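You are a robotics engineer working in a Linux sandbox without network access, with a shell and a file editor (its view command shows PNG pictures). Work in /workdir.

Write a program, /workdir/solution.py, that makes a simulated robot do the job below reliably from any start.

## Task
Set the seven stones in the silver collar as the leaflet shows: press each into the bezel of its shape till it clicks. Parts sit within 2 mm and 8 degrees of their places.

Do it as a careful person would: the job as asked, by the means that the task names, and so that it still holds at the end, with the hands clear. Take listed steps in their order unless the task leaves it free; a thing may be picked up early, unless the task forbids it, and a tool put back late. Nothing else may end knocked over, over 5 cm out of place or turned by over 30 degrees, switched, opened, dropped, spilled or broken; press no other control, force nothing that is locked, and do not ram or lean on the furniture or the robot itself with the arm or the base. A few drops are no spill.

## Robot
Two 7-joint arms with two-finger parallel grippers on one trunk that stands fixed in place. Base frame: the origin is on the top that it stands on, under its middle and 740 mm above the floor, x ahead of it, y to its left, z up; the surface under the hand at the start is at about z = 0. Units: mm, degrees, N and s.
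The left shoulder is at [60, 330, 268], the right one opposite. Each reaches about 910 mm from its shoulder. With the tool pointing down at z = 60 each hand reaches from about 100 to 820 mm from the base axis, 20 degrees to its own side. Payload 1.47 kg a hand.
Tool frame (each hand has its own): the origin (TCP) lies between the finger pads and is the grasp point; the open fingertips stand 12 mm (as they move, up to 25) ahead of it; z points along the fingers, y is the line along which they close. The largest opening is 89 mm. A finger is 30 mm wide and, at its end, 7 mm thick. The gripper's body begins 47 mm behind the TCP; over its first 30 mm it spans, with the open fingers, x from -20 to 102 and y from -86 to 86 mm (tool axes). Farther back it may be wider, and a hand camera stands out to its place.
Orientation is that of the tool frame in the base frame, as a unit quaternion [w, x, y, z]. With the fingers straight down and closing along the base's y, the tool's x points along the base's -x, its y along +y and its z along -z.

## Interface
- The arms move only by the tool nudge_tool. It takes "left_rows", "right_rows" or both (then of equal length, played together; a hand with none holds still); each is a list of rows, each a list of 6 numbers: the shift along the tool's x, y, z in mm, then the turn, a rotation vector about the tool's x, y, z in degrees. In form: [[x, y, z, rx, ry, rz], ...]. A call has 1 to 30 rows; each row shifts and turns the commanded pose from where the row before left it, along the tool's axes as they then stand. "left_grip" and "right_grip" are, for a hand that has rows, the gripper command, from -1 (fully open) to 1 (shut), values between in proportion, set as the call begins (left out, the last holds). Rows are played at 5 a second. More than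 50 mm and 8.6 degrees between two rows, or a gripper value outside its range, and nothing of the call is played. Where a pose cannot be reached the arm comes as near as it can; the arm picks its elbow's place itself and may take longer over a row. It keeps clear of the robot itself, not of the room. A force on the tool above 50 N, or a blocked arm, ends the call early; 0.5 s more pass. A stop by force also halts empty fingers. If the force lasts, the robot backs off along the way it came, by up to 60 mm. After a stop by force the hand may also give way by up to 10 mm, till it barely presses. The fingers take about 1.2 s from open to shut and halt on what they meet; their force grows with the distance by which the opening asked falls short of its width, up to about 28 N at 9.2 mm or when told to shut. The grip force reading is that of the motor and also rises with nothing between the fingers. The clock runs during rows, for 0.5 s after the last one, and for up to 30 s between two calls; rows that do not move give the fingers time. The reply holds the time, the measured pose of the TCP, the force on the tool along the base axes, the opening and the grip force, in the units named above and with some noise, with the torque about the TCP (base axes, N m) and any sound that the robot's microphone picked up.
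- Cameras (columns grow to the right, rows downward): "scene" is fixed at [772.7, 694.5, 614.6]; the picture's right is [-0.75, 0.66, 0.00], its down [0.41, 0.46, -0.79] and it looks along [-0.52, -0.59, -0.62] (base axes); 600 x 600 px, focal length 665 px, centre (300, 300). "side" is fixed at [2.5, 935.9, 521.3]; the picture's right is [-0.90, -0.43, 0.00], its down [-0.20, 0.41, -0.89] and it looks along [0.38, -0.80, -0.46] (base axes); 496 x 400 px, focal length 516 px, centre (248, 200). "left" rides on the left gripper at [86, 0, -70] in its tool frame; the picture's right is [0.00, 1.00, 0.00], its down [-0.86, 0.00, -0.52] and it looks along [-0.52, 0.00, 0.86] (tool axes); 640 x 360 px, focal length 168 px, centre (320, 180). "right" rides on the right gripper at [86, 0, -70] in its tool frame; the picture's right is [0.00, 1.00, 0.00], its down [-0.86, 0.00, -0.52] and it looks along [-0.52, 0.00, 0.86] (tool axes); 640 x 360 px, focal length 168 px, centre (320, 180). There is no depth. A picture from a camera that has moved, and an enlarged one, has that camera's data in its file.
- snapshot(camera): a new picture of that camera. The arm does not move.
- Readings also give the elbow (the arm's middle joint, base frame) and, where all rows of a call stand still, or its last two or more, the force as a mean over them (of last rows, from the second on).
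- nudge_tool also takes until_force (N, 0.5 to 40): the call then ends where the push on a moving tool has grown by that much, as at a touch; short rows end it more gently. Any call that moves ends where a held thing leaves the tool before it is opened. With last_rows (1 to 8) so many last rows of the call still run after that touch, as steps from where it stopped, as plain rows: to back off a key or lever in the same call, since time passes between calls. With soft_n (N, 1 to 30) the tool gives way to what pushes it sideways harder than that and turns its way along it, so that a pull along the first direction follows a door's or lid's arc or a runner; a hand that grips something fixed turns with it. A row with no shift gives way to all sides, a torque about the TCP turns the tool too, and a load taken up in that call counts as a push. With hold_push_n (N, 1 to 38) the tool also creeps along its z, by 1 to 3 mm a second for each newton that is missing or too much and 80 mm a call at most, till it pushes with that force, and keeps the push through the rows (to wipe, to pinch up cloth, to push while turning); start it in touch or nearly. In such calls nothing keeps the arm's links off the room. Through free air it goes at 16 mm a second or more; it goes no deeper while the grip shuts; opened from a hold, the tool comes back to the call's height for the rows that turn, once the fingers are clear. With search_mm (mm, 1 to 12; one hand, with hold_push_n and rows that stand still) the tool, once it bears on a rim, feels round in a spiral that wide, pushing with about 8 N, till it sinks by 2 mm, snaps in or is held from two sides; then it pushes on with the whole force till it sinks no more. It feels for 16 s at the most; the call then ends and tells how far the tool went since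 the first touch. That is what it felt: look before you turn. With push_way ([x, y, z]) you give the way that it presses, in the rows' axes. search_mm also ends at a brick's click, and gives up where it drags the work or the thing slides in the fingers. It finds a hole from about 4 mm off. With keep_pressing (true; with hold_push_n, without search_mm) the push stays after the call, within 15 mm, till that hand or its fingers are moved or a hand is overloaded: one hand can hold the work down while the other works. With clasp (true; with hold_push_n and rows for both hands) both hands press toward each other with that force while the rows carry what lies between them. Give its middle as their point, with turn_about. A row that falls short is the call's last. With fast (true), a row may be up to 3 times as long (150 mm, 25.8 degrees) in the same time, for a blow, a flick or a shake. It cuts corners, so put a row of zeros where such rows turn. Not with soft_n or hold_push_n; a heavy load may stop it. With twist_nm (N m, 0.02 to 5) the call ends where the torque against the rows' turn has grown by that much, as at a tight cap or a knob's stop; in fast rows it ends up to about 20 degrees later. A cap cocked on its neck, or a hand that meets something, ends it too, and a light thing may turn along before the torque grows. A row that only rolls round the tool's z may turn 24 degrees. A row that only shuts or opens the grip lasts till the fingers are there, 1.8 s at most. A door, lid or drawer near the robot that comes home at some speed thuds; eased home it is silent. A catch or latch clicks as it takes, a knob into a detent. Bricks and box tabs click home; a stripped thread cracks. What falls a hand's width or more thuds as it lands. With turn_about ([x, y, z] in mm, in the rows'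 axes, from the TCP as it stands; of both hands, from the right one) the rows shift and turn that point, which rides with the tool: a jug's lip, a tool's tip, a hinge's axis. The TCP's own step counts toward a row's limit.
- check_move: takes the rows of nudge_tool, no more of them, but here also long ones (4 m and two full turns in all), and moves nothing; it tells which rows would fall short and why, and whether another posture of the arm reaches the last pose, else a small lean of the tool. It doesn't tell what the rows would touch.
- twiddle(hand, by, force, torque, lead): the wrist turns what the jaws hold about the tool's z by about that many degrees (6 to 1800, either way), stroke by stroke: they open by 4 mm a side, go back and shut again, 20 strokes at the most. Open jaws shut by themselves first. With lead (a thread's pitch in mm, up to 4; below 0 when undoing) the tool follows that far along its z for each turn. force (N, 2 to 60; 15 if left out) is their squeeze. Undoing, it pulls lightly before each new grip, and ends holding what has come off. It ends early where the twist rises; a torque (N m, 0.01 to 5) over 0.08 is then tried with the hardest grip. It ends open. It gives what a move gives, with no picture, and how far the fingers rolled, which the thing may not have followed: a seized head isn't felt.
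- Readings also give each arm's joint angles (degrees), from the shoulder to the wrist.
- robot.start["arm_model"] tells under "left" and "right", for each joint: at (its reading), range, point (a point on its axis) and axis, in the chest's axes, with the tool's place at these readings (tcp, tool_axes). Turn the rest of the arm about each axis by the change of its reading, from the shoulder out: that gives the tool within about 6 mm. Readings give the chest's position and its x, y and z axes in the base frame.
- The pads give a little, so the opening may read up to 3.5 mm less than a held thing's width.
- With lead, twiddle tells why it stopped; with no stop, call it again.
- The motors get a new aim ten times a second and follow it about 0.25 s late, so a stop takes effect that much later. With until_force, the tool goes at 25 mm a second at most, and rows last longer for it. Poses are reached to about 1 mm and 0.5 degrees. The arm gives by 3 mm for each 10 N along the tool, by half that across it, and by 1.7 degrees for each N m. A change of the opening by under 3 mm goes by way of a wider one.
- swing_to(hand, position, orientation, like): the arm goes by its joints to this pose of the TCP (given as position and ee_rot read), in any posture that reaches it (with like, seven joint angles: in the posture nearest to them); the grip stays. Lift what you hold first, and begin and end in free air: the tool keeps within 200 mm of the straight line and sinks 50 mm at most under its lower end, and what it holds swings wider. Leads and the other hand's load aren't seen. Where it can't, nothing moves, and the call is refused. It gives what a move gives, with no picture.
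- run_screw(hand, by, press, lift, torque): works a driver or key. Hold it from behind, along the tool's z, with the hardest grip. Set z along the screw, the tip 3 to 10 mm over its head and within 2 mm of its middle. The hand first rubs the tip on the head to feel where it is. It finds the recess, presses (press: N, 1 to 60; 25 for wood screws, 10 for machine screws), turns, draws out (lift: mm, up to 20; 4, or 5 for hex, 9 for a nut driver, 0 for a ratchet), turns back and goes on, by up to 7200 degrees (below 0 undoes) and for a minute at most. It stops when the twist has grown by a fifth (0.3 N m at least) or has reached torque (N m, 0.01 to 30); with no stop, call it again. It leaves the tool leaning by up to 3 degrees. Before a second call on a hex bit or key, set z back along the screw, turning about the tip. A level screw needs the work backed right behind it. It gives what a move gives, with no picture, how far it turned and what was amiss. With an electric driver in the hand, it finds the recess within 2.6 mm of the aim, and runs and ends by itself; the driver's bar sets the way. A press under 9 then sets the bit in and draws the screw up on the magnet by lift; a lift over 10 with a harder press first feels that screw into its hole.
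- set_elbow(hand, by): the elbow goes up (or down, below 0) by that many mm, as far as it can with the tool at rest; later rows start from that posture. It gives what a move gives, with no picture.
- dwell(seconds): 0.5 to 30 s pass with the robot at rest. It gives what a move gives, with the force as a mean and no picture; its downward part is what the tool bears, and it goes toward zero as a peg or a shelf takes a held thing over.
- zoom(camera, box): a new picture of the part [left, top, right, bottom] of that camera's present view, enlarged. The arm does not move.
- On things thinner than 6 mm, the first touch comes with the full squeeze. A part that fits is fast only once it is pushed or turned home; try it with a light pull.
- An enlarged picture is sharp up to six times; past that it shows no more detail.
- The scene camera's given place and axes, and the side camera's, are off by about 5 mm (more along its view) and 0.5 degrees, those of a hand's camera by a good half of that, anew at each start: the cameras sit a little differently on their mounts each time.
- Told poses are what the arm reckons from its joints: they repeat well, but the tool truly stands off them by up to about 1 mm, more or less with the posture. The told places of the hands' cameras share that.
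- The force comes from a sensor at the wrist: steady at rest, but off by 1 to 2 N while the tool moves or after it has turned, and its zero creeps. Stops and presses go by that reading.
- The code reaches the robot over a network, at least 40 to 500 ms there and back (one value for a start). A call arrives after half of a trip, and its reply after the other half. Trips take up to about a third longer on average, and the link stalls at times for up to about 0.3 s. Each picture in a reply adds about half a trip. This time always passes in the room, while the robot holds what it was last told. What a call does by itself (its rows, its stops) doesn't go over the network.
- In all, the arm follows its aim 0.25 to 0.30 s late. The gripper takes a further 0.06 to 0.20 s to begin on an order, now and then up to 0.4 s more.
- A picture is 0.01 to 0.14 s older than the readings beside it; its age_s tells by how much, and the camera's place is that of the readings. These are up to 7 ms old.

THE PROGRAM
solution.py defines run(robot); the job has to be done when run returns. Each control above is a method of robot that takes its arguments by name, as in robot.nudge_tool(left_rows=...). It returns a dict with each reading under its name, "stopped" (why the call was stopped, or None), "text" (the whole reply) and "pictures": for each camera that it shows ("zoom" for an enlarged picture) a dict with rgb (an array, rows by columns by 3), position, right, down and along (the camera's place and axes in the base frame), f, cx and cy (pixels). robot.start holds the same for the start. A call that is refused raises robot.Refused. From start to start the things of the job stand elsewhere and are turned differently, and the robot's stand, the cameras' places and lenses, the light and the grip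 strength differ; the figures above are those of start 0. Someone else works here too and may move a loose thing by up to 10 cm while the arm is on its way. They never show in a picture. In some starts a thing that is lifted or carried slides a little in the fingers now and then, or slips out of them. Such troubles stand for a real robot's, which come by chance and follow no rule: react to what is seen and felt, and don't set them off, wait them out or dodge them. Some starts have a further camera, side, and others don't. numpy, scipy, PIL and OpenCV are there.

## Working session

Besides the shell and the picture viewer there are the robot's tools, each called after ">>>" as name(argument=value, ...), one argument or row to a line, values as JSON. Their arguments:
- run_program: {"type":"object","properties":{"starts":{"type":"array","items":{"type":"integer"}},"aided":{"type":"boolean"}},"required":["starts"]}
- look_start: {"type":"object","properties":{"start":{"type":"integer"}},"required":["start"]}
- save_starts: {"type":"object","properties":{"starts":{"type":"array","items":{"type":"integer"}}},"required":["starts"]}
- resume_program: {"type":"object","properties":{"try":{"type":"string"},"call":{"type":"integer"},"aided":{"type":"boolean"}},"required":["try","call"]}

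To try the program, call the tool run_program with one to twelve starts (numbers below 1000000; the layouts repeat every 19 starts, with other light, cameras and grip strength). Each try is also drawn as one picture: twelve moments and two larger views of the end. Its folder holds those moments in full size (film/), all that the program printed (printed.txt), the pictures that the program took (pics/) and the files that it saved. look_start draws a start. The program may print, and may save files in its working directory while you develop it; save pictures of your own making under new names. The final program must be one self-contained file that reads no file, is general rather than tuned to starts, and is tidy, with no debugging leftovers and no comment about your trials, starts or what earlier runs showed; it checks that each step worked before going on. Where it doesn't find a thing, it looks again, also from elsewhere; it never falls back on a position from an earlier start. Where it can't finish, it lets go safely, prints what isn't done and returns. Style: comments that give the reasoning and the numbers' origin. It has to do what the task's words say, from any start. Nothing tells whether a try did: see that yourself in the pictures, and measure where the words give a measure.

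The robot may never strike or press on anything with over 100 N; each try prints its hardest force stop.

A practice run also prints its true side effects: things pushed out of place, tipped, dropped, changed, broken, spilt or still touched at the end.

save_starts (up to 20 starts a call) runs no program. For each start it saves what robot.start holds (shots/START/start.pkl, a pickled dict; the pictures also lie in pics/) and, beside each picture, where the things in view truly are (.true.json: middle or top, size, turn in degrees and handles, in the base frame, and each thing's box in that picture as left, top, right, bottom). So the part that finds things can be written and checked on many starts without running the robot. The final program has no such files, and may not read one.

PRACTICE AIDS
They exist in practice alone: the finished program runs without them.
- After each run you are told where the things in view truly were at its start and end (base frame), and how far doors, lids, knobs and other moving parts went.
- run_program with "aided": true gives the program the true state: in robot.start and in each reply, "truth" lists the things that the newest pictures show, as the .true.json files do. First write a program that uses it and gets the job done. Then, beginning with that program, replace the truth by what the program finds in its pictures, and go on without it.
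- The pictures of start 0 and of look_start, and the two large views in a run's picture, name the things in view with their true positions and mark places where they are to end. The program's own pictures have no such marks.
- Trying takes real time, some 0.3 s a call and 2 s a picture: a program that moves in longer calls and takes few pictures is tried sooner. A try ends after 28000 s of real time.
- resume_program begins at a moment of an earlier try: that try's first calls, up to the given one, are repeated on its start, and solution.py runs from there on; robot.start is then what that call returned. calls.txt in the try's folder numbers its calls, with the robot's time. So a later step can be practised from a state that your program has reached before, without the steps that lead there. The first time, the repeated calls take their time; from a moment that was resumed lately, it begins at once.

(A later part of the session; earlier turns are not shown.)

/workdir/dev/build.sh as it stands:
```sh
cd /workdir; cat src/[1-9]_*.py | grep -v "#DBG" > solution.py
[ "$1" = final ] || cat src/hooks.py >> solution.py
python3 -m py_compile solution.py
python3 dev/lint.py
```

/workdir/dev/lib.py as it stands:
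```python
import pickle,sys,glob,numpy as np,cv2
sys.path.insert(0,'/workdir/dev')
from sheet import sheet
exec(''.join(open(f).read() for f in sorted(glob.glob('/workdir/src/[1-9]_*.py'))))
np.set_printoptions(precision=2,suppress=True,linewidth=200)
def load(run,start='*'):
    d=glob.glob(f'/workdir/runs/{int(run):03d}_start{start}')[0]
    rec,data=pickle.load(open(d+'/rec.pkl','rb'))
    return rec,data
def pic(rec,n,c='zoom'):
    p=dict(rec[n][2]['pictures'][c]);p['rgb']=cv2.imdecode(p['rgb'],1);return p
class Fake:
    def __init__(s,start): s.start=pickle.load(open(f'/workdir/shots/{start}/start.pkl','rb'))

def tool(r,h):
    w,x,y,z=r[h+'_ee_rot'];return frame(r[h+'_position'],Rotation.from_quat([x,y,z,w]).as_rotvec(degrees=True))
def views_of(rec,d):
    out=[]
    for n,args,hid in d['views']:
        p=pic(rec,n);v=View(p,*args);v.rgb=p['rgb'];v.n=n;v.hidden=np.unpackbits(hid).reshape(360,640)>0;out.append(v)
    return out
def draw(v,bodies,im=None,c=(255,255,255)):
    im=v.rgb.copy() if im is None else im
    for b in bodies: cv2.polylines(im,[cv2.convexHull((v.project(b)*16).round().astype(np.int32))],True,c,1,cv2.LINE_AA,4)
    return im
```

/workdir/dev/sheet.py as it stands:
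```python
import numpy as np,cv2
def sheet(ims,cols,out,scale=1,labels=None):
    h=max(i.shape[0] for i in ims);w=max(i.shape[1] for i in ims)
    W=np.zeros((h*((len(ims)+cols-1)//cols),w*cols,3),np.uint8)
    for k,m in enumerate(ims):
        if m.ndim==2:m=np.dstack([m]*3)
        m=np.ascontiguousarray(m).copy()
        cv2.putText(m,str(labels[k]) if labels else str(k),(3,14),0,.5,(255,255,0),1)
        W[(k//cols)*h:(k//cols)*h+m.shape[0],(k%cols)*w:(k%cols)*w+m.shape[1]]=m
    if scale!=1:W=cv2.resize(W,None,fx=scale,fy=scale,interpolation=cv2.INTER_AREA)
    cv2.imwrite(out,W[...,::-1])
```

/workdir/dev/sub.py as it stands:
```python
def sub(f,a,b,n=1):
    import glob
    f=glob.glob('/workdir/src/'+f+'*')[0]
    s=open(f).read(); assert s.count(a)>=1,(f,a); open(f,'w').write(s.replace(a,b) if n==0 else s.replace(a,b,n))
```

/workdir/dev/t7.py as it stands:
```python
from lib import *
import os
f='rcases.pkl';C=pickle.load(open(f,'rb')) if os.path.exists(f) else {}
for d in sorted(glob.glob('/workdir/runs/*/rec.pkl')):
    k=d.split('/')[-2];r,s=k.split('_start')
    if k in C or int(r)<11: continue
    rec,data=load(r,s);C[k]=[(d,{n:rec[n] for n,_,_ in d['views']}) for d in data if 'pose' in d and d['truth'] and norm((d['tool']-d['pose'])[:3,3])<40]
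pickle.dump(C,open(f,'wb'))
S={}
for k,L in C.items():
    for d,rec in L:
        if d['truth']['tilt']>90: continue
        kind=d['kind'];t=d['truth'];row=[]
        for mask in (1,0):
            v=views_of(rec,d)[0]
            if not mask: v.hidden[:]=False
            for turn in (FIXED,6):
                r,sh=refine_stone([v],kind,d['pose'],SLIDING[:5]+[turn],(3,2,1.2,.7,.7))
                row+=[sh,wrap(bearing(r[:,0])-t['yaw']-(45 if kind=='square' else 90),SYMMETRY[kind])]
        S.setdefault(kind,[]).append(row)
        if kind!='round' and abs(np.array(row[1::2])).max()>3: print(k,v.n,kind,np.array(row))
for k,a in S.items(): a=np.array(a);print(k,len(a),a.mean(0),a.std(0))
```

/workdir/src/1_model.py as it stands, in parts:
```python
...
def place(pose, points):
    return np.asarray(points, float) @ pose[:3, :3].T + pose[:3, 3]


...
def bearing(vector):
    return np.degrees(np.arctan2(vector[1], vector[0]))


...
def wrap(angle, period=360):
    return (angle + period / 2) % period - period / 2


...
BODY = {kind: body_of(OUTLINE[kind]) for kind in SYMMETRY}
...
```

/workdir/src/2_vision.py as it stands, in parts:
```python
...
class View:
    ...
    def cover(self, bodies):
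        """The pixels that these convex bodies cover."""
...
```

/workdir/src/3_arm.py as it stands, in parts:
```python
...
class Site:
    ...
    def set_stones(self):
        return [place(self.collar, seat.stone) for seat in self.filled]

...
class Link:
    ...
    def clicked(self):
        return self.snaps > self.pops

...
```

```bash
cd /workdir/dev && cat > t8.py <<'E'
from lib import *
C=pickle.load(open('rcases.pkl','rb'))
S={}
for k,L in C.items():
    for d,rec in L:
        if d['truth']['tilt']>90: continue
        kind=d['kind'];t=d['truth']
        if kind in('round',): continue
        ty=t['yaw']+(45 if kind=='square' else 90)
        per={'square':90,'oval':180,'teardrop':360}[kind]
        a=wrap(bearing(d['pose'][:,0])-ty,per)
        b=wrap(bearing(d['tool'][:,0])-ty,per)
        S.setdefault(kind,[]).append((a,b,t['tilt']))
        if kind!='teardrop' and max(abs(a),abs(b))>2: print(k,kind,round(a,1),round(b,1),t['tilt'])
for k,a in S.items(): a=np.array(a);print(k,len(a),a.mean(0),a.std(0))
E
python3 t8.py; cat ../src/hooks.py
```

```text
013_start11 oval 8.6 8.8 0
016_start5 oval -2.4 -2.8 0
017_start13 oval 6.5 6.7 0
teardrop 17 [ 0.21 -0.61  0.47] [ 0.63 96.62  0.61]
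oval 33 [0.2  0.23 0.27] [2.04 2.08 0.45]
square 33 [-0.06 -0.01  0.18] [0.47 0.43 0.57]


# ======== development hooks
import pickle as _pk, time as _time, traceback as _tb, os as _os
np.set_printoptions(precision=2, suppress=True, linewidth=200)
_LOG = open('log.txt', 'w'); _S = {'truth': {}, 't': 0, 'n': 0, 'rec': [], 'data': []}
def log(*a): print(f"[{_S['n']} {_S['t']:.0f}s]", *a, file=_LOG, flush=True)
def _strip(r):
    r = dict(r); r['pictures'] = {c: dict(p, rgb=cv2.imencode('.png', np.asarray(p['rgb']))[1]) for c, p in r.get('pictures', {}).items()}
    return r
class _Rec:
    def __init__(s, robot):
        s._r = robot; s.start = dict(robot.start)
        if 'left' not in s.start['pictures'] or 'right' not in s.start['pictures']: s.start['pictures'] = {c: robot.snapshot(camera=c)['pictures'][c] for c in ('left', 'right')}
        s.Refused = robot.Refused; _S['rec'].append(('start', {}, _strip(s.start))); _S['truth'] = s.start.get('truth') or []; _S['truth0'] = _S['truth']
    def __getattr__(s, name):
        def call(**k):
            _S['n'] += 1
            try: r = getattr(s._r, name)(**k)
            except s.Refused as e:
                log('REFUSED', name, e); _S['rec'].append((name, k, str(e))); raise
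            _S['rec'].append((name, k, _strip(r))); _S['t'] = r.get('time', _S['t'])
            if r.get('pictures'): _S['truth'] = r.get('truth') or []
            if name == 'check_move':
                if 'fall short' in r['text']: log('  check:', r['text'][:200])
            elif name != 'zoom':
                h = 'left' if 'left_rows' in k or k.get('hand') == 'left' else 'right'
                ex = {a[:5]: (b.split('): ')[-1][:48] if isinstance(b, str) else b) for a, b in r.items() if not (a.startswith(('left_', 'right_', 'stopped ')) or a in ('text', 'truth', 'pictures', 'time', 'chest position', 'chest axes') or 'allow' in a) and b is not None}
                log('   .', name[:5], h[0], len(k.get(h + '_rows', [])), {a: round(b, 2) for a, b in k.items() if isinstance(b, (int, float))} or '', r[h + '_position'], 'F', r[h + '_ft_force'], 'w', r[h + '_grip_width'], 'q', [round(x) for x in r[h + '_joint angles']], ex or '')
            elif r.get('heard'): log('heard', r['heard'])
            return r
        return call
def _true(name, p=None, key='truth'):
    c = [t for t in _S[key] if name in t['name']]
    return min(c, key=lambda t: 0 if p is None else norm(np.array(t['centre']) - p)) if c else None
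def _cmp(kind, T):
    c = place(T, [-5 if kind == 'teardrop' else 0, 0, 6.3]); t = _true(kind, c)
    s = f'{kind} {c} yaw {bearing(T[:, 0]):.1f} tilt {tilt_of(T):.1f}'
    if t: s += f" | err {c - t['centre']} dyaw {0 if kind == 'round' else wrap(bearing(T[:, 0]) - t['yaw'] - (45 if kind == 'square' else 90), SYMMETRY[kind]):.1f} truetilt {t['tilt']}"
    return s
_vi = View.__init__
def _vinit(s, picture, *a):
    _vi(s, picture, *a); s.n = _S['n']; s.args = a; s.rgb = picture['rgb']
View.__init__ = _vinit
def _wrap(owner, name, after):
    g = globals() if owner is None else None
    f = g[name] if g else getattr(owner, name, None)
    if f is None: return
    def w(*a, **k):
        t0 = _time.process_time()
        try: r = f(*a, **k)
        except Setback as e:
            log('SETBACK in', name, e); raise
        _S['cpu'] = round(_time.process_time() - t0, 1); after(r, *a, **k); return r
    if g: g[name] = w
    else: setattr(owner, name, w)
_wrap(None, 'best_match', lambda r, *a: log('  match', r[0][:3, 3], round(bearing(r[0][:, 0]), 1), round(r[1], 2), 'cpu', _S['cpu']))
def _lf(r, *a):
    t = _true('leaflet', key='truth0')
    if t and r is not None: log('leaflet err', place(r, [96.5, 0, 133]) - t['centre'], round(wrap(bearing(r[:, 0]) - 90 - t['yaw']), 1))
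_wrap(None, 'find_leaflet', _lf)
_wrap(None, 'fit_edges', lambda r, v, b, t, s, re, st: log('  gold' if st is gold_edge else '    edges', r[0][:9 if st is gold_edge else 6], round(r[1], 2)))
def _ms(r, views, kind, near, site, *a):
    log('STONE', _cmp(kind, r) if r is not None else (kind, near, None), 'cpu', _S['cpu'])
    i, j = site.cells(near)
    _S['data'].append(dict(views=[(v.n, v.args, np.packbits(v.hidden)) for v in views], kind=kind, near=near.copy(), truth=_true(kind, near), collar=site.collar, leaflet=site.leaflet, filled=[SEATS.index(s) for s in site.filled], result=r))
_wrap(None, 'measure_stone', _ms)
def _ns(r, site, *a, **k):
    out = []
    for s in site.stones:
        t = _true(s.kind, s.middle) ; out.append(f"{s.kind[:2]}({s.middle[0]:.0f},{s.middle[1]:.0f}) w{s.weight:.0f}" + (f" e{norm(s.middle - t['centre']):.0f}" if t else ''))
    log('stones', len(out), ', '.join(out))
_wrap(Site, 'note_stones', _ns)
_wrap(Job, 'calibrate', lambda r, job, arm: log('calib', r, arm.side, job.site.collar[:3, 3], round(bearing(job.site.collar[:, 0]), 2), step_between(np.eye(4), arm.mount)))
def _g(g): return f"hold {step_between(DOWN, g.hold)} w {g.width} open {g.opening} tooltilt {180 - tilt_of(g.tool):.0f}"
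_wrap(None, 'plan_setting', lambda r, k, p, arm, s: log('PLAN set', arm.side, r and (_g(r[0]), SEATS.index(r[1]), 'roll', round(arm.to_terms(r[0].tool)[3])), 'cpu', _S['cpu']))
_wrap(None, 'plan_laying', lambda r, k, p, arm, s: log('PLAN lay', arm.side, r and (_g(r[0]), arm.to_terms(r[0].tool), arm.to_terms(r[1])), 'cpu', _S['cpu']))
def _fe(r, v, b, t, s, re, st): _S['share'] = round(r[1], 2)
_wrap(None, 'fit_edges', _fe)
def _rs(r, view, kind, pose, **k):
    log('RECHECK', None if r is None else (step_between(inv(_S["tool"]) @ pose, inv(_S["tool"]) @ r)[5].round(1), _S["tool"][:3, :3].T @ (r - pose)[:3, 3], _cmp(kind, r)), _S['share'])
    _S['data'].append(dict(views=[(view.n, view.args, np.packbits(view.hidden))], kind=kind, pose=pose, result=r, tool=_S["tool"], truth=_true(kind, pose[:3, 3])))
_wrap(None, 'recheck_stone', _rs)
_wrap(Job, 'press_home', lambda r, job, stone, pose, seat: log('SET', seat.kind, SEATS.index(seat)))
_wrap(Job, 'line_up', lambda r, job, seat: log('goal', r[:3, 3]))
_wrap(Job, 'advance', lambda *a: None)
_wrap(Job, 'inspect', lambda r, job: log('inspect', r))
_wrap(Arm, 'look', lambda r, arm, p: _S.update(tool=arm.pose))
#MORE
_run = run
def run(robot):
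    t0 = _time.time()
    try: _run(_Rec(robot))
    except Exception: log('CRASH', _tb.format_exc()); print('CRASH')
    log('end real', round(_time.time() - t0), 'cpu', round(_time.process_time()))
    _pk.dump((_S['rec'], _S['data']), open('rec.pkl', 'wb'))
```

```bash
cd /workdir/dev && python3 t7.py 2>&1 | grep -v square | cut -c1-150
```

```text
011_start1 131 oval [ 0.57 -1.3   0.74  4.    0.45 -1.3   0.63 -7.1 ]
011_start1 162 oval [ 0.83  0.71  0.84  0.21  0.63  0.71  0.75 -6.08]
011_start2 162 oval [ 0.6  -1.17  0.78  3.49  0.49 -1.17  0.58 -8.99]
011_start8 164 oval [ 0.81 -0.71  0.81  1.36  0.69 -0.71  0.56 -5.39]
012_start10 119 oval [ 0.68 -0.1   0.74 -2.86  0.5  -0.1   0.74 -5.92]
012_start10 150 oval [ 0.88 -1.2   0.78 -4.55  0.64 -1.2   0.64 -6.  ]
012_start14 154 oval [ 0.8  -0.16  0.78 -4.17  0.67 -0.16  0.66 -5.9 ]
012_start14 209 oval [ 0.93  0.09  0.77  2.85  0.67  0.09  0.63 -3.46]
012_start17 113 oval [ 0.78 -0.49  0.78  0.55  0.59 -0.49  0.72 -6.71]
013_start11 94 oval [ 0.65  8.57  0.8  -3.6   0.53  8.57  0.7  -4.29]
013_start11 127 oval [ 0.7  -0.31  0.74  1.14  0.61 -0.31  0.75 -9.17]
013_start3 123 oval [ 0.87  0.97  0.78  3.28  0.7   0.97  0.64 -5.71]
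013_start3 154 oval [ 0.84  0.36  0.84  0.96  0.64  0.36  0.63 -4.66]
013_start4 175 oval [ 0.84  0.35  0.9  -3.44  0.69  0.35  0.69  0.3 ]
013_start4 204 oval [ 0.58 -0.49  0.78 -3.55  0.59 -0.49  0.75 -5.6 ]
013_start7 112 oval [ 0.78 -0.98  0.78 -0.1   0.63 -0.98  0.64 -5.96]
013_start7 144 oval [ 0.78 -0.39  0.84 -2.75  0.81 -0.39  0.63 -3.47]
013_start9 110 oval [ 0.71  1.35  0.78 -5.27  0.64  1.35  0.69 -5.75]
013_start9 181 oval [ 0.68  0.81  0.74  3.17  0.66  0.81  0.74 -6.35]
017_start12 742 oval [ 0.74 -0.19  0.8  -7.53  0.59 -0.19  0.66 -7.96]
017_start13 228 oval [ 0.81 -0.12  0.81  1.64  0.72 -0.12  0.56 -4.25]
017_start13 349 oval [ 0.61  6.53  0.83 -6.    0.55  6.53  0.67 -4.95]
019_start15 363 oval [ 0.8  -0.63  0.78  0.62  0.61 -0.63  0.58 -5.01]
020_start16 258 oval [ 0.78 -1.03  0.78 -3.36  0.66 -1.03  0.64 -3.93]
020_start16 364 oval [ 0.58 -0.28  0.74 -6.35  0.56 -0.28  0.69 -9.44]
020_start18 330 oval [ 0.97  1.14  0.87  3.84  0.75  1.14  0.66 -0.45]
teardrop 17 [ 0.8   0.21  0.81  0.21  0.67  0.21  0.69 -0.04] [0.12 0.63 0.07 1.25 0.09 0.63 0.1  1.35]
oval 33 [ 0.77  0.2   0.8  -0.69  0.63  0.2   0.66 -4.43] [0.13 2.04 0.06 3.29 0.08 2.04 0.06 2.94]
round 32 [0.71 0.4  0.71 0.4  0.63 0.4  0.63 0.4 ] [0.11 4.49 0.11 4.49 0.08 4.49 0.08 4.49]
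```

```bash
cd /workdir; grep -E "STONE|RECHECK|PLAN" runs/013_start11/log.txt | grep -B3 -A0 "^\[94 " | cut -c1-220; dev/lg 13 11 84 104 | grep -v edges | cut -c1-200; grep -E "STONE|RECHECK|PLAN" runs/017_start13/log.txt | grep -B3 -A0 "^\[349 " | cut -c1-220
```

```text
[82 146s] STONE oval [386.45 500.91   6.3 ] yaw 169.3 tilt 0.0 | err [-0.55 -0.09  0.3 ] dyaw 0.3 truetilt 0 cpu 0.3
[83 146s] PLAN set left ('hold [  0.     0.   -29.89   0.     0.     0.  ] w 19.9 open 29.9 tooltilt 0', 1, 'roll', -38) cpu 0.0
[87 150s] RECHECK (np.float64(0.6), array([-0.09, -0.32, -0.  ]), 'oval [386.42 501.24   6.3 ] yaw -10.1 tilt 0.0 | err [-0.58  0.24  0.3 ] dyaw 0.9 truetilt 0') 1.0
[94 164s] RECHECK (np.float64(-0.0), array([-0.21,  0.71,  0.01]), 'oval [282.28 161.25  51.6 ] yaw -0.4 tilt 0.4 | err [-0.72 -0.75  0.6 ] dyaw 8.6 truetilt 0') 0.65
[84 149s] . l 1 {left: 0.33} [402.9, 500.6, 79.9] F [-1.5, -1.5, -1.0] w 30.1 q [-19, -1, -8, 146, 0, 35, -39] 
[86 150s] . l 2 {left: 0.33} [386.8, 500.9, 69.9] F [-1.7, -1.6, -0.9] w 30.1 q [-19, -2, -8, 149, 0, 32, -38] 
[87 150s] RECHECK ((0.6), ([-0.09, -0.32, -0. ]), oval [386.42 501.24 6.3 ] yaw -10.1 tilt 0.0 | err [-0.58 0.24 0.3 ] dyaw 0.9 truetilt 0) 1.0
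[88 154s] . l 12 {until_force: 5} [386.2, 501.2, 34.5] F [-0.2, 0.0, 0.1] w 30.1 q [-19, 4, -8, 150, 1, 26, -38] 
[89 156s] . l 3 {until_force: 5} [386.1, 501.1, 30.0] F [0.5, 0.2, 0.4] w 30.1 q [-19, 5, -8, 150, 2, 25, -39] 
[90 157s] . l 1 {left: 1.0} [386.1, 501.1, 30.1] F [0.4, 0.2, 0.3] w 20.1 q [-19, 5, -8, 150, 2, 25, -39] 
[91 159s] . l 5 [385.8, 500.7, 76.2] F [0.3, 0.0, -0.2] w 20.1 q [-19, -3, -8, 149, -1, 34, -37] 
[93 164s] . l 18 [282.3, 162.1, 75.4] F [0.6, 0.1, -0.2] w 20.1 q [14, -23, 26, 166, 18, 36, 24] 
[94 164s] RECHECK ((-0.0), ([-0.21, 0.71, 0.01]), oval [282.28 161.25 51.6 ] yaw -0.4 tilt 0.4 | err [-0.72 -0.75 0.6 ] dyaw 8.6 truetilt 0) 0.65
[94 164s] gold [ 0.47 1.6 -0.04] 0.93
[94 164s] gold [ 0.46 1.6 -0.02] 0.94
[94 164s] goal [309.69 163.23 54.1 ]
[95 167s] . l 6 [310.1, 162.9, 63.3] F [0.6, -0.4, 0.4] w 20.1 q [9, -15, 28, 162, 12, 31, 26] 
[96 168s] . l 4 [309.7, 163.1, 58.9] F [0.1, -0.3, -0.1] w 20.1 q [9, -14, 27, 163, 12, 30, 25] 
[97 171s] . l 8 {hold_push_n: 7} [310.0, 162.4, 56.3] F [-1.7, 0.2, 7.7] w 19.5 q [9, -13, 28, 163, 12, 30, 26] 
[98 176s] . l 8 {hold_push_n: 10, search_mm: 3} [310.9, 165.2, 53.9] F [-0.2, 0.1, 1.4] w 19.5 q [9, -13, 27, 163, 13, 28, 24] {stopp: it sank and bears again, or is held from two sid, the l: [0.6, 2.
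[99 177s] . l 1 {left: 0.45} [310.9, 165.2, 53.9] F [0.3, -0.1, 0.4] w 24.8 q [9, -13, 27, 163, 13, 28, 24] 
[100 179s] . l 3 [310.8, 164.9, 80.0] F [0.1, 0.0, -0.3] w 24.8 q [10, -19, 25, 162, 14, 35, 23] 
[101 180s] . l 1 {left: 1.0} [311.0, 164.8, 80.2] F [0.1, 0.1, -0.1] w 0.0 q [10, -19, 25, 162, 14, 35, 23] 
[103 182s] . l 2 {left: 1.0} [310.2, 164.3, 69.2] F [0.2, -0.2, 0.0] w 0.0 q [10, -16, 26, 162, 13, 33, 24] 
[104 184s] . l 8 {hold_push_n: 7} [311.9, 163.3, 61.0] F [-0.4, 0.3, 7.1] w 0.0 q [9, -14, 27, 162, 13, 31, 24] 
[336 446s] STONE oval [385.6   15.86  33.5 ] yaw 131.4 tilt 0.0 | err [ 0.6  -0.14  0.5 ] dyaw -0.6 truetilt 0 cpu 0.2
[337 446s] PLAN set right ('hold [ -0.     0.   -29.89   0.     0.     0.  ] w 19.9 open 29.9 tooltilt 0', 2, 'roll', 85) cpu 0.0
[341 451s] RECHECK (np.float64(0.8), array([ 0.1 ,  0.26, -0.  ]), 'oval [385.73  16.1   33.5 ] yaw 132.2 tilt 0.0 | err [0.73 0.1  0.5 ] dyaw 0.2 truetilt 0') 1.0
[349 463s] RECHECK (np.float64(-0.0), array([-0.04,  1.68, -0.  ]), 'oval [285.17 -24.53  52.3 ] yaw 0.5 tilt 0.1 | err [ 0.17 -1.53  0.3 ] dyaw 6.5 truetilt 0') 0.61
```

```bash
cd /workdir/dev && python3 - <<'E'
from sub import sub
sub('5','''        # The pads set the heading of all but the teardrop, which they hold by its round belly.
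''','''        fingers = view.hidden
        if seat.kind == "square":       # its sides lie along the pads, within the margin of their mask
            view.hidden = np.zeros_like(fingers)
        # The pads set the heading of all but the teardrop, which they hold by its round belly.
''')
sub('5','''        view.hidden |= view.cover([place(held, BODY[seat.kind])] + site.set_stones())
''','''        view.hidden = fingers | view.cover([place(held, BODY[seat.kind])] + site.set_stones())
''')
sub('2','''    return pose if share > .45 else None


def recheck_collar''','''    return pose if share > .4 else None


def recheck_collar''')
sub('1','''collar. Then each stone is measured from close by, gripped high on its wall,
lined up with its bezel by sight and pressed in till it clicks. A stone that
cannot be gripped that way where it lies is first laid on the flat disc in the
middle of the board. Units: mm, degrees, N. A pose is a 4 x 4 matrix.
''','''collar. Then each stone is measured from close by, gripped high on its wall,
lined up with its bezel by sight, put into it and pressed home with the shut
fingertips till it has clicked. A stone that cannot be gripped that way where it
lies, or that lies overturned, is first brought onto its base on the flat disc
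in the middle of the board. Units: mm, degrees, N. A pose is a 4 x 4 matrix.
''')
E
cd /workdir; bash dev/build.sh; cd dev; timeout 500 python3 t2.py | tail -25
```

```text
0 te set l0 0.1s | ov set l0 0.1s | ov set l0 0.1s | sq LAY l35 1.4s | sq set l0 0.1s | ro LAY l10 1.7s | ro LAY l5 1.6s
1 te LAY l10 1.3s | ov LAY l0 1.6s | ov set l0 0.1s | sq LAY l30 1.5s | sq LAY l20 1.7s | ro LAY l10 1.7s | ro set l0 0.1s
2 te set l0 0.1s | ov LAY l25 1.5s | ov set l0 0.1s | sq LAY l30 1.6s | sq set l0 0.1s | ro LAY l35 1.5s | ro LAY l15 1.6s
3 te set l0 0.1s | ov LAY l15 1.6s | ov set l0 0.1s | sq set l0 0.1s | sq LAY l15 1.5s | ro LAY l10 1.6s | ro LAY l20 1.6s
4 te LAY l10 1.4s | ov set l0 0.1s | ov set l0 0.1s | sq set l0 0.1s | sq set l0 0.1s | ro set l0 0.1s | ro LAY l20 1.5s
5 te set l0 0.1s | ov set l0 0.1s | ov set l0 0.1s | sq LAY l25 1.6s | sq set l0 0.1s | ro set l0 0.1s | ro LAY l15 1.4s
6 te set l0 0.1s | ov set l0 0.1s | ov LAY l10 1.6s | sq set l0 0.1s | sq set l0 0.1s | ro set l0 0.1s | ro set l0 0.1s
7 te set l0 0.1s | ov set l0 0.1s | ov LAY l30 1.6s | sq LAY l35 1.5s | sq set l0 0.1s | ro set l0 0.1s | ro set l0 0.1s
8 te LAY l15 1.4s | ov set l0 0.1s | ov LAY l0 1.6s | sq LAY l10 1.6s | sq LAY l10 1.8s | ro set l0 0.1s | ro set l0 0.1s
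9 te LAY l15 1.4s | ov set l0 0.1s | ov set l0 0.1s | sq set l0 0.1s | sq set l0 0.1s | ro LAY l5 1.7s | ro set l0 0.1s
10 te set l0 0.1s | ov LAY l30 1.5s | ov set l0 0.1s | sq LAY l10 1.4s | sq LAY l5 1.5s | ro set l0 0.1s | ro set l0 0.1s
11 te set l0 0.1s | ov set l0 0.1s | ov set l0 0.1s | sq set l0 0.1s | sq set l0 0.1s | ro set l0 0.1s | ro set l0 0.1s
12 te set l0 0.1s | ov LAY l0 1.7s | ov LAY l20 1.6s | sq LAY l15 1.5s | sq set l0 0.1s | ro LAY l15 1.8s | ro set l0 0.1s
13 te set l0 0.1s | ov set l0 0.1s | ov set l0 0.1s | sq set l0 0.1s | sq set l0 0.1s | ro set l0 0.1s | ro set l0 0.1s
14 te LAY l5 1.4s | ov LAY l10 1.6s | ov set l0 0.1s | sq LAY l35 1.3s | sq LAY l10 1.4s | ro set l0 0.1s | ro LAY l5 1.4s
15 te set l0 0.1s | ov LAY l10 1.4s | ov set l0 0.1s | sq set l0 0.1s | sq set l0 0.1s | ro LAY l10 1.4s | ro set l0 0.1s
16 te set l0 0.1s | ov set l0 0.1s | ov set l0 0.1s | sq set l0 0.1s | sq set l0 0.1s | ro set l0 0.1s | ro LAY l30 1.3s
17 te LAY l5 1.2s | ov set l0 0.1s | ov set l0 0.1s | sq set l0 0.1s | sq LAY l20 1.3s | ro set l0 0.1s | ro LAY l25 1.4s
18 te set l0 0.2s | ov LAY l25 1.4s | ov set l0 0.1s | sq set l0 0.1s | sq LAY l25 1.2s | ro set l0 0.1s | ro LAY l30 1.4s
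```

>>> run_program(
  starts=[0,6,12,16,24,37],
  aided=true,
)

```text
start 0: the program ran to its end; ended at 694 s after 436 calls; force stops 0; side effects: none; picture: runs/021_start0/film.png
truly, at the start (base frame, mm): teardrop stone middle [461.0, -115.0, 11.0], turned 149.0 degrees; oval stone middle [454.0, 466.0, 6.0], turned -167.0 degrees; oval stone middle [369.0, -165.0, 10.0], turned 110.0 degrees; square stone middle [169.0, 432.0, 9.0], turned 1.0 degrees; square stone middle [223.0, 44.0, 6.0], turned -77.0 degrees; round stone middle [209.0, 198.0, 6.0], turned -171.0 degrees; round stone middle [186.0, 151.0, 6.0], turned 50.0 degrees; beige stone mat middle [412.0, -99.0, 3.0], turned -111.0 degrees; silver collar middle [363.0, 170.0, 25.0], turned -90.0 degrees; leaflet middle [597.0, 224.0, 133.0], turned -86.0 degrees; beige stone mat middle [254.0, 431.0, 3.0], turned -66.0 degrees
truly, at the end (base frame, mm): teardrop stone middle [297.0, 170.0, 31.0], turned -90.0 degrees; oval stone middle [310.0, 211.0, 31.0], turned 90.0 degrees; oval stone middle [311.0, 129.0, 31.0], turned 89.0 degrees; square stone middle [339.0, 103.0, 31.0], turned -90.0 degrees; square stone middle [338.0, 237.0, 31.0], turned 0.0 degrees; round stone middle [370.0, 246.0, 31.0], turned -125.0 degrees; round stone middle [371.0, 94.0, 31.0], turned 73.0 degrees; beige stone mat middle [254.0, 431.0, 3.0], turned -66.0 degrees
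Trying again: the oval stone is no longer in the fingers.
Trying again: the oval stone is not where it was expected.
Trying again: the square stone no longer lies as it was measured.
Trying again: the square stone is not where it was expected.
All seven stones are set.

start 6: the program ran to its end; ended at 391 s after 321 calls; force stops 0; side effects: none; picture: runs/021_start6/film.png
truly, at the start (base frame, mm): teardrop stone middle [316.0, -231.0, 11.0], turned 132.0 degrees; oval stone middle [169.0, 54.0, 6.0], turned 155.0 degrees; oval stone middle [139.0, -146.0, 6.0], turned -40.0 degrees; square stone middle [453.0, 218.0, 6.0], turned -53.0 degrees; square stone middle [412.0, -350.0, 6.0], turned 17.0 degrees; round stone middle [202.0, 133.0, 6.0], turned 13.0 degrees; round stone middle [446.0, 271.0, 6.0], turned 93.0 degrees; beige stone mat middle [359.0, -206.0, 3.0], turned -93.0 degrees; silver collar middle [363.0, 20.0, 25.0], turned -90.0 degrees; leaflet middle [612.0, 54.0, 133.0], turned -84.0 degrees; beige stone mat middle [340.0, 255.0, 3.0], turned -90.0 degrees
truly, at the end (base frame, mm): teardrop stone middle [297.0, 21.0, 31.0], turned -91.0 degrees; oval stone middle [311.0, 62.0, 31.0], turned -91.0 degrees; oval stone middle [310.0, -20.0, 31.0], turned -91.0 degrees; square stone middle [340.0, 88.0, 31.0], turned -1.0 degrees; square stone middle [338.0, -46.0, 31.0], turned 89.0 degrees; round stone middle [369.0, -56.0, 31.0], turned 14.0 degrees; round stone middle [372.0, 96.0, 31.0], turned 72.0 degrees
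All seven stones are set.

start 12: the program ran to its end; ended at 593 s after 398 calls; force stops 0; side effects: none; picture: runs/021_start12/film.png
truly, at the start (base frame, mm): teardrop stone middle [444.0, -158.0, 6.0], turned 164.0 degrees; oval stone middle [281.0, 216.0, 11.0], turned -59.0 degrees; oval stone middle [394.0, -246.0, 10.0], turned 111.0 degrees; square stone middle [236.0, 412.0, 6.0], turned -84.0 degrees; square stone middle [203.0, 43.0, 6.0], turned 24.0 degrees; round stone middle [246.0, 338.0, 11.0], turned -152.0 degrees; round stone middle [422.0, 276.0, 6.0], turned -121.0 degrees; silver collar middle [363.0, 70.0, 25.0], turned -90.0 degrees; beige stone mat middle [305.0, -207.0, 3.0], turned -63.0 degrees; beige stone mat middle [300.0, 283.0, 3.0], turned -98.0 degrees; leaflet middle [612.0, 90.0, 133.0], turned -90.0 degrees
truly, at the end (base frame, mm): teardrop stone middle [297.0, 70.0, 31.0], turned -91.0 degrees; oval stone middle [311.0, 110.0, 31.0], turned 90.0 degrees; oval stone middle [311.0, 29.0, 31.0], turned 90.0 degrees; square stone middle [339.0, 137.0, 31.0], turned -179.0 degrees; square stone middle [339.0, 3.0, 31.0], turned -1.0 degrees; round stone middle [371.0, -7.0, 31.0], turned 165.0 degrees; round stone middle [370.0, 146.0, 31.0], turned -177.0 degrees; beige stone mat middle [300.0, 283.0, 3.0], turned -98.0 degrees
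Trying again: the teardrop stone is no longer in the fingers.
All seven stones are set.

start 16: the program ran to its end; ended at 424 s after 348 calls; force stops 0; side effects: none; picture: runs/021_start16/film.png
truly, at the start (base frame, mm): teardrop stone middle [315.0, -80.0, 10.0], turned -156.0 degrees; oval stone middle [381.0, 344.0, 11.0], turned -74.0 degrees; oval stone middle [445.0, -181.0, 6.0], turned -166.0 degrees; square stone middle [500.0, 342.0, 6.0], turned -94.0 degrees; square stone middle [295.0, -221.0, 11.0], turned 56.0 degrees; round stone middle [338.0, 396.0, 11.0], turned -8.0 degrees; round stone middle [161.0, 272.0, 6.0], turned 65.0 degrees; leaflet middle [607.0, 62.0, 133.0], turned -96.0 degrees; silver collar middle [363.0, 70.0, 25.0], turned -90.0 degrees; beige stone mat middle [310.0, -157.0, 3.0], turned -82.0 degrees; beige stone mat middle [344.0, 328.0, 3.0], turned -89.0 degrees
truly, at the end (base frame, mm): teardrop stone middle [297.0, 71.0, 31.0], turned -92.0 degrees; oval stone middle [311.0, 112.0, 31.0], turned -91.0 degrees; oval stone middle [311.0, 30.0, 31.0], turned 89.0 degrees; square stone middle [340.0, 138.0, 31.0], turned 179.0 degrees; square stone middle [338.0, 4.0, 31.0], turned 89.0 degrees; round stone middle [372.0, 147.0, 31.0], turned -28.0 degrees; round stone middle [370.0, -6.0, 31.0], turned 55.0 degrees; beige stone mat middle [344.0, 328.0, 3.0], turned -89.0 degrees
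Trying again: the round stone is no longer in the fingers.
Trying again: the round stone is not where it was expected.
Trying again: the round stone is no longer in the fingers.
All seven stones are set.

start 24: the program ran to its end; ended at 536 s after 345 calls; force stops 0; side effects: none; picture: runs/021_start24/film.png
truly, at the start (base frame, mm): teardrop stone middle [166.0, -27.0, 6.0], turned -24.0 degrees; oval stone middle [490.0, 323.0, 11.0], turned 104.0 degrees; oval stone middle [461.0, -137.0, 6.0], turned -130.0 degrees; square stone middle [150.0, 217.0, 6.0], turned 100.0 degrees; square stone middle [337.0, -127.0, 11.0], turned -33.0 degrees; round stone middle [372.0, 447.0, 6.0], turned -143.0 degrees; round stone middle [361.0, 315.0, 9.0], turned 130.0 degrees; silver collar middle [363.0, 70.0, 25.0], turned -90.0 degrees; beige stone mat middle [446.0, 310.0, 3.0], turned -119.0 degrees; beige stone mat middle [336.0, -173.0, 3.0], turned -87.0 degrees; leaflet middle [630.0, -36.0, 133.0], turned -89.0 degrees
truly, at the end (base frame, mm): teardrop stone middle [297.0, 72.0, 31.0], turned -91.0 degrees; oval stone middle [312.0, 112.0, 31.0], turned 90.0 degrees; oval stone middle [310.0, 31.0, 31.0], turned -89.0 degrees; square stone middle [340.0, 138.0, 31.0], turned 89.0 degrees; square stone middle [338.0, 4.0, 31.0], turned -1.0 degrees; round stone middle [372.0, 147.0, 31.0], turned -165.0 degrees; round stone middle [369.0, -6.0, 31.0], turned 105.0 degrees
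All seven stones are set.

start 37: the program ran to its end; ended at 462 s after 378 calls; force stops 0; side effects: none; picture: runs/021_start37/film.png
truly, at the start (base frame, mm): teardrop stone middle [438.0, -283.0, 6.0], turned 110.0 degrees; oval stone middle [209.0, 284.0, 6.0], turned 6.0 degrees; oval stone middle [334.0, -385.0, 6.0], turned 69.0 degrees; square stone middle [417.0, 240.0, 11.0], turned -39.0 degrees; square stone middle [368.0, -183.0, 11.0], turned -177.0 degrees; round stone middle [350.0, 183.0, 11.0], turned 124.0 degrees; round stone middle [122.0, 214.0, 6.0], turned -146.0 degrees; leaflet middle [603.0, -128.0, 133.0], turned -97.0 degrees; silver collar middle [363.0, -30.0, 25.0], turned -90.0 degrees; beige stone mat middle [357.0, 180.0, 3.0], turned -93.0 degrees; beige stone mat middle [305.0, -243.0, 3.0], turned -102.0 degrees
truly, at the end (base frame, mm): teardrop stone middle [297.0, -30.0, 31.0], turned -90.0 degrees; oval stone middle [311.0, 11.0, 31.0], turned 90.0 degrees; oval stone middle [311.0, -71.0, 31.0], turned 90.0 degrees; square stone middle [339.0, 37.0, 31.0], turned -89.0 degrees; square stone middle [338.0, -97.0, 31.0], turned 180.0 degrees; round stone middle [371.0, 46.0, 31.0], turned 147.0 degrees; round stone middle [370.0, -107.0, 31.0], turned -131.0 degrees
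Trying again: the round stone is not where it was expected.
All seven stones are set.
```

```bash
cd /workdir; for s in 0 12 16; do echo == $s; grep -B4 "SETBACK in advance.*no longer in the fingers" runs/021_start$s/log.txt | grep -v "edges\|gold" | cut -c1-230; done; for s in 0 6 12 16 24 37; do echo $s $(grep RECHECK runs/021_start$s/log.txt | sed -E "s/.*'(te|ov|sq|ro)[a-z]* .*'\) /\1/" | sed 's/.*RECHECK//' | tr '\n' ' ') search $(grep -c search_mm runs/021_start$s/log.txt); done
```

```text
== 0
[116 201s]    . nudge l 1 {'left_grip': 1.0} [455.1, 465.8, 30.2] F [0.0, 0.0, -0.2] w 20.2 q [-17, 12, -2, 140, 1, 27, 83] 
[117 203s]    . nudge l 5  [455.2, 465.8, 75.9] F [-0.2, 0.0, -0.3] w 19.4 q [-16, 5, -3, 140, 1, 35, 84] 
[119 206s]    . nudge l 9  [388.7, 295.8, 75.8] F [0.3, -0.1, -0.4] w 0.0 q [-2, -10, 8, 157, 3, 33, 52] {'stopp': 'the held thing left the tool; the commanded pose'}
[119 206s] SETBACK in line_up the oval stone is no longer in the fingers
[119 206s] SETBACK in advance the oval stone is no longer in the fingers
== 12
[80 129s] goal [301.51  69.91  54.  ]
[81 131s]    . nudge r 6  [301.5, 70.5, 67.6] F [0.1, -0.1, -0.1] w 0.0 q [27, 17, 32, 128, -14, 38, -79] {'stopp': 'the held thing left the tool; the commanded pose'}
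[81 131s] SETBACK in advance the teardrop stone is no longer in the fingers
== 16
[280 350s]    . nudge l 13 {'until_force': 5} [166.7, 268.5, 35.9] F [-0.2, 0.0, -0.1] w 27.6 q [18, -18, 13, 172, 5, 56, -4] 
[281 352s]    . nudge l 3 {'until_force': 5} [164.3, 270.3, 31.2] F [0.1, 0.1, -0.1] w 27.6 q [18, -17, 13, 172, 5, 54, -3] 
[282 353s]    . nudge l 1 {'left_grip': 1.0} [164.3, 270.3, 31.2] F [0.1, 0.1, 0.0] w 0.0 q [18, -17, 13, 172, 5, 54, -3] 
[283 355s]    . nudge l 6  [186.9, 257.2, 77.1] F [0.1, 0.2, -0.2] w 0.0 q [18, -23, 13, 166, 5, 66, -4] 
[283 355s] SETBACK in advance the round stone is no longer in the fingers
--
[305 376s]    . nudge l 1 {'left_grip': 1.0} [209.1, 189.2, 29.4] F [-0.1, 0.0, 0.1] w 17.7 q [30, -19, 17, 173, 10, 36, -6] 
[306 378s]    . nudge l 5  [215.2, 184.1, 75.4] F [-0.2, -0.1, 0.0] w 17.7 q [30, -29, 15, 170, 10, 49, -7] 
[308 381s]    . nudge l 10  [389.4, 70.1, 76.1] F [0.0, -0.4, 0.1] w 16.8 q [24, 12, 15, 129, -6, 50, -2] 
[309 382s]    . nudge l 7 {'until_force': 5} [389.0, 70.0, 72.0] F [-0.3, 0.4, -0.2] w 0.0 q [24, 12, 15, 129, -6, 49, -2] {'stopp': 'the held thing left the tool; the commanded pose'}
[309 382s] SETBACK in advance the round stone is no longer in the fingers
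0 te0.63 te0.73 ov1.0 ov1.0 ov0.7 ov0.99 ov0.97 sq0.92 sq0.94 sq0.58 None 0.0 sq0.94 sq1.0 sq0.75 ro1.0 ro1.0 ro0.97 ro1.0 ro1.0 ro0.83 search 0
6 te0.84 te0.92 ov0.99 ov1.0 ov0.65 ov0.99 ov0.61 sq0.99 sq0.58 sq0.99 sq0.88 ro0.97 ro0.87 ro1.0 ro0.53 search 0
12 te1.0 te0.84 ov0.92 ov1.0 ov0.74 ov0.93 ov1.0 ov0.81 sq0.99 sq0.83 sq0.97 sq0.97 sq0.72 ro0.95 ro1.0 ro0.66 ro1.0 ro0.83 search 0
16 te0.89 te0.7 ov0.97 ov0.77 ov0.92 ov0.55 sq0.94 sq0.7 sq0.99 sq0.55 ro0.94 ro0.83 ro1.0 ro1.0 ro1.0 ro0.66 search 0
24 te0.97 te0.97 ov0.88 ov1.0 ov0.91 ov0.94 sq0.83 sq0.55 sq1.0 sq1.0 sq0.81 ro1.0 ro0.84 ro1.0 ro1.0 ro0.55 search 0
37 te0.99 te0.92 ov0.97 ov0.93 ov1.0 ov1.0 ov0.97 sq0.81 sq0.83 sq0.58 sq0.94 sq0.94 ro0.97 ro0.8 ro1.0 ro1.0 ro0.78 search 0
```

View /workdir/runs/021_start0/film.png

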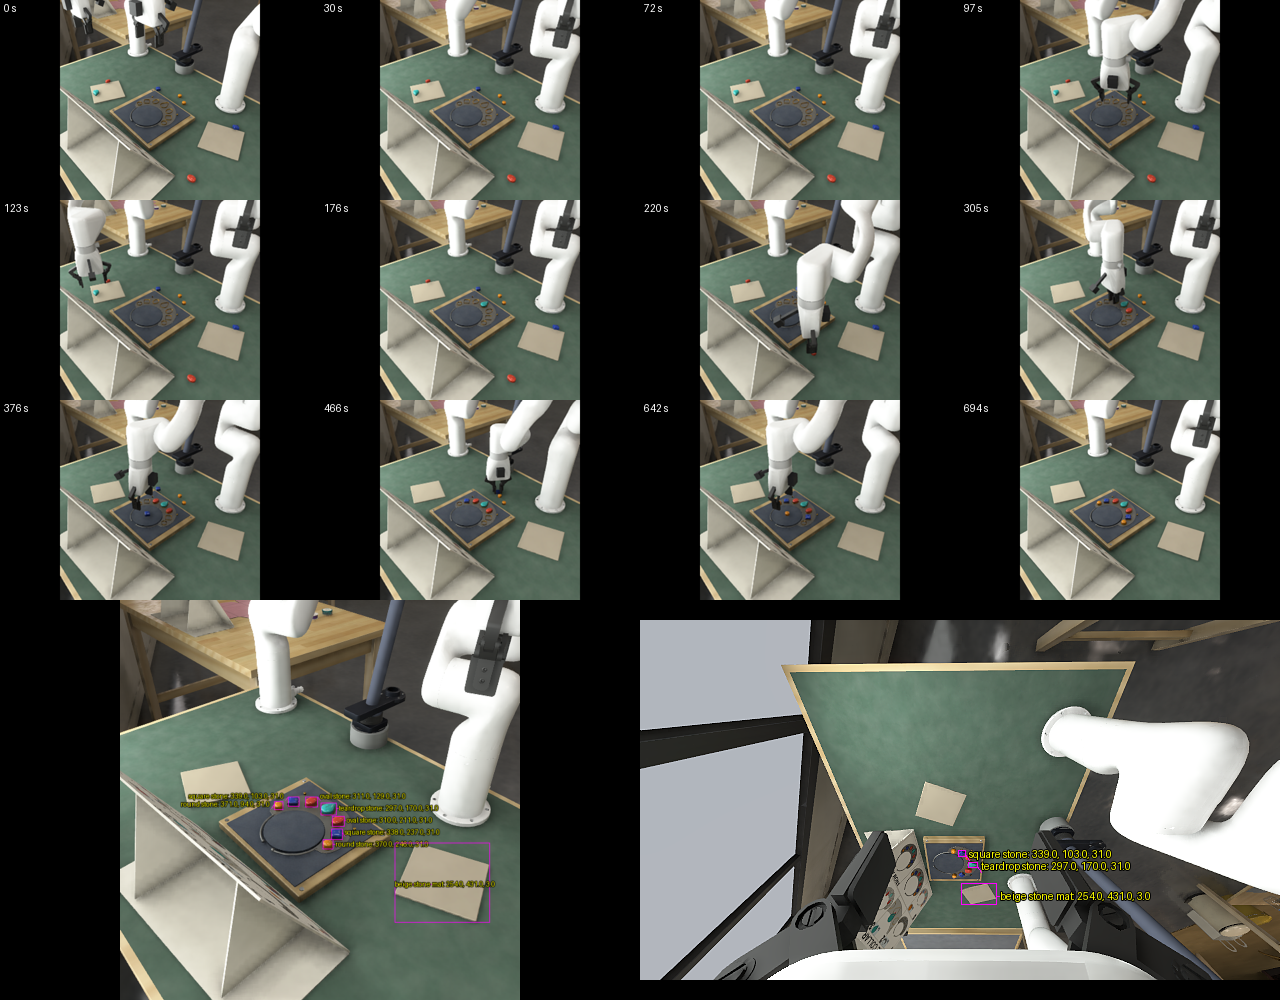

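```bash
cd /workdir; dev/lg 21 16 266 312 | grep -v "edges\|gold" | cut -c1-200; ls runs/021_start16/ runs/021_start16/film; grep -n "^ *28[0-4]" runs/021_start16/calls.txt | cut -c1-250
```

```text
[266 336s] . l 2 [371.4, 146.2, 77.6] F [-0.1, 0.0, 0.0] w 0.0 q [10, -5, 21, 150, 4, 34, 28] 
[266 336s] SET round 5
[268 338s] . l 7 {left: -1.0} [177.3, 274.7, 80.6] F [-0.1, -0.6, -0.2] w 88.8 q [10, -27, 18, 168, 7, 69, 29] 
[269 338s] stones 1 ro(168,272) w20 e8
[272 340s] . l 6 {left: -1.0} [175.6, 266.6, 80.6] F [-0.3, -0.6, -0.4] w 88.8 q [18, -26, 12, 168, 5, 68, -5] 
[273 342s] . l 6 {left: -1.0} [173.5, 257.3, 79.9] F [-0.1, -0.7, 0.4] w 88.8 q [26, -27, 8, 168, 3, 68, -38] 
[274 342s] STONE round [161.44 271.56 6.3 ] yaw 0.7 tilt 0.0 | err [ 0.44 -0.44 0.3 ] dyaw 0.0 truetilt 0 cpu 0.4
[274 342s] PLAN set left None cpu 0.0
[275 342s] PLAN lay left (hold [ 12.75 0. -28.66 -7.85 -29.31 29.31] w 18.0 open 28.0 tooltilt 30, ([120.44, -29.87, 31.2 , 0.58, -0.31, 30. ]), ([423.12, -38.33, 58.4 , -6.63, 3.47, 29.8 ])) cpu 1.2
[276 345s] . l 1 {left: 0.37} [173.7, 257.3, 79.9] F [0.0, -0.6, 0.2] w 27.6 q [26, -27, 8, 168, 3, 68, -38] 
[278 347s] . l 6 {left: 0.37} [184.3, 258.6, 71.4] F [0.0, -0.8, 0.0] w 27.6 q [18, -22, 12, 166, 5, 65, -4] 
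[279 347s] RECHECK ((-0.0), ([ 0.24, -0.02, -0.14]), round [161.69 271.44 6.3 ] yaw 0.7 tilt 0.0 | err [ 0.69 -0.56 0.3 ] dyaw 0.0 truetilt 0) 1.0
[280 350s] . l 13 {until_force: 5} [166.7, 268.5, 35.9] F [-0.2, 0.0, -0.1] w 27.6 q [18, -18, 13, 172, 5, 56, -4] 
[281 352s] . l 3 {until_force: 5} [164.3, 270.3, 31.2] F [0.1, 0.1, -0.1] w 27.6 q [18, -17, 13, 172, 5, 54, -3] 
[282 353s] . l 1 {left: 1.0} [164.3, 270.3, 31.2] F [0.1, 0.1, 0.0] w 0.0 q [18, -17, 13, 172, 5, 54, -3] 
[283 355s] . l 6 [186.9, 257.2, 77.1] F [0.1, 0.2, -0.2] w 0.0 q [18, -23, 13, 166, 5, 66, -4] 
[283 355s] SETBACK in advance the round stone is no longer in the fingers
[284 356s] . l 1 {left: 0.89} [186.9, 257.2, 77.0] F [0.0, 0.0, 0.1] w 3.9 q [18, -23, 13, 166, 5, 66, -4] 
[286 358s] . l 6 {left: -1.0} [199.3, 261.5, 79.5] F [0.1, 0.6, 0.0] w 88.8 q [11, -28, 17, 168, 8, 64, 30] 
[287 358s] stones 1 ro(214,192) w28 e7
[287 358s] SETBACK in advance the round stone is not where it was expected
[289 359s] . l 4 {left: -1.0} [229.3, 191.1, 80.3] F [0.0, 0.7, -0.1] w 88.8 q [21, -30, 22, 168, 14, 50, 27] 
[290 360s] . set_e l 0 {by: 150} [229.3, 191.3, 80.3] F [-0.1, 0.6, 0.0] w 88.8 q [21, -30, 22, 168, 14, 50, 27] {left : row 1}
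[291 360s] stones 1 ro(213,188) w23 e5
[293 361s] . set_e l 0 {by: 150} [229.3, 191.3, 80.3] F [0.0, 0.8, -0.1] w 88.8 q [21, -30, 22, 168, 14, 50, 27] {left : row 1}
[295 364s] . l 7 {left: -1.0} [221.6, 181.1, 80.0] F [0.0, 0.7, 0.0] w 88.8 q [30, -29, 15, 168, 9, 50, -10] 
[296 365s] . l 6 {left: -1.0} [215.0, 173.3, 80.0] F [0.5, 0.5, 0.0] w 88.8 q [38, -28, 9, 169, 5, 49, -41] 
[297 365s] STONE round [209.42 188.65 6.3 ] yaw 2.0 tilt 0.0 | err [ 0.42 -0.35 0.3 ] dyaw 0.0 truetilt 0 cpu 0.4
[297 365s] PLAN set left None cpu 0.1
[298 365s] PLAN lay left (hold [ 5.96 0. -28.12 -3.93 -9.48 44.88] w 18.0 open 28.0 tooltilt 10, ([204.74, -43.37, 28.72, 0.37, -0.06, 10. ]), ([418.88, -38.26, 55.92, -6.7 , 1.17, 9.93])) cpu 1.3
[299 369s] . l 1 {left: 0.37} [215.0, 173.4, 79.9] F [0.1, 0.4, -0.4] w 28.1 q [38, -28, 9, 169, 5, 49, -41] 
[301 371s] . l 6 {left: 0.37} [213.5, 184.4, 68.3] F [0.0, 0.4, 0.1] w 28.1 q [30, -28, 16, 170, 10, 47, -7] 
[302 371s] RECHECK ((0.0), ([-0.03, 0.08, 0.01]), round [209.33 188.61 6.3 ] yaw 2.0 tilt 0.0 | err [ 0.33 -0.39 0.3 ] dyaw 0.0 truetilt 0) 1.0
[303 374s] . l 12 {until_force: 5} [208.8, 188.6, 33.2] F [-0.1, 0.3, -0.1] w 28.1 q [30, -20, 17, 173, 10, 37, -6] 
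[304 375s] . l 3 {until_force: 5} [209.0, 189.3, 29.4] F [0.1, -0.3, 0.2] w 28.1 q [30, -19, 17, 173, 10, 36, -6] 
[305 376s] . l 1 {left: 1.0} [209.1, 189.2, 29.4] F [-0.1, 0.0, 0.1] w 17.7 q [30, -19, 17, 173, 10, 36, -6] 
[306 378s] . l 5 [215.2, 184.1, 75.4] F [-0.2, -0.1, 0.0] w 17.7 q [30, -29, 15, 170, 10, 49, -7] 
[308 381s] . l 10 [389.4, 70.1, 76.1] F [0.0, -0.4, 0.1] w 16.8 q [24, 12, 15, 129, -6, 50, -2] 
[309 382s] . l 7 {until_force: 5} [389.0, 70.0, 72.0] F [-0.3, 0.4, -0.2] w 0.0 q [24, 12, 15, 129, -6, 49, -2] {stopp: the held thing left the tool; the commanded pose}
[309 382s] SETBACK in advance the round stone is no longer in the fingers
[310 383s] . l 1 {left: 0.89} [389.0, 70.0, 71.9] F [0.0, 0.3, 0.0] w 3.9 q [24, 12, 15, 129, -6, 49, -2] 
[311 384s] . l 2 [390.2, 69.1, 79.9] F [0.0, 0.1, 0.0] w 3.9 q [24, 11, 16, 129, -6, 50, -2] 
runs/021_start16/:
calls.txt
film
film.png
log.txt
pics
printed.txt
rec.pkl
solution.py

runs/021_start16/film:
00_0s.png
01_27s.png
02_50s.png
03_74s.png
04_100s.png
05_127s.png
06_151s.png
07_187s.png
08_236s.png
09_291s.png
10_360s.png
11_424s.png
280:280 350.4 s nudge_tool
281:281 351.6 s nudge_tool
282:282 353.0 s nudge_tool
283:283 354.8 s nudge_tool
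284:284 355.8 s nudge_tool
```

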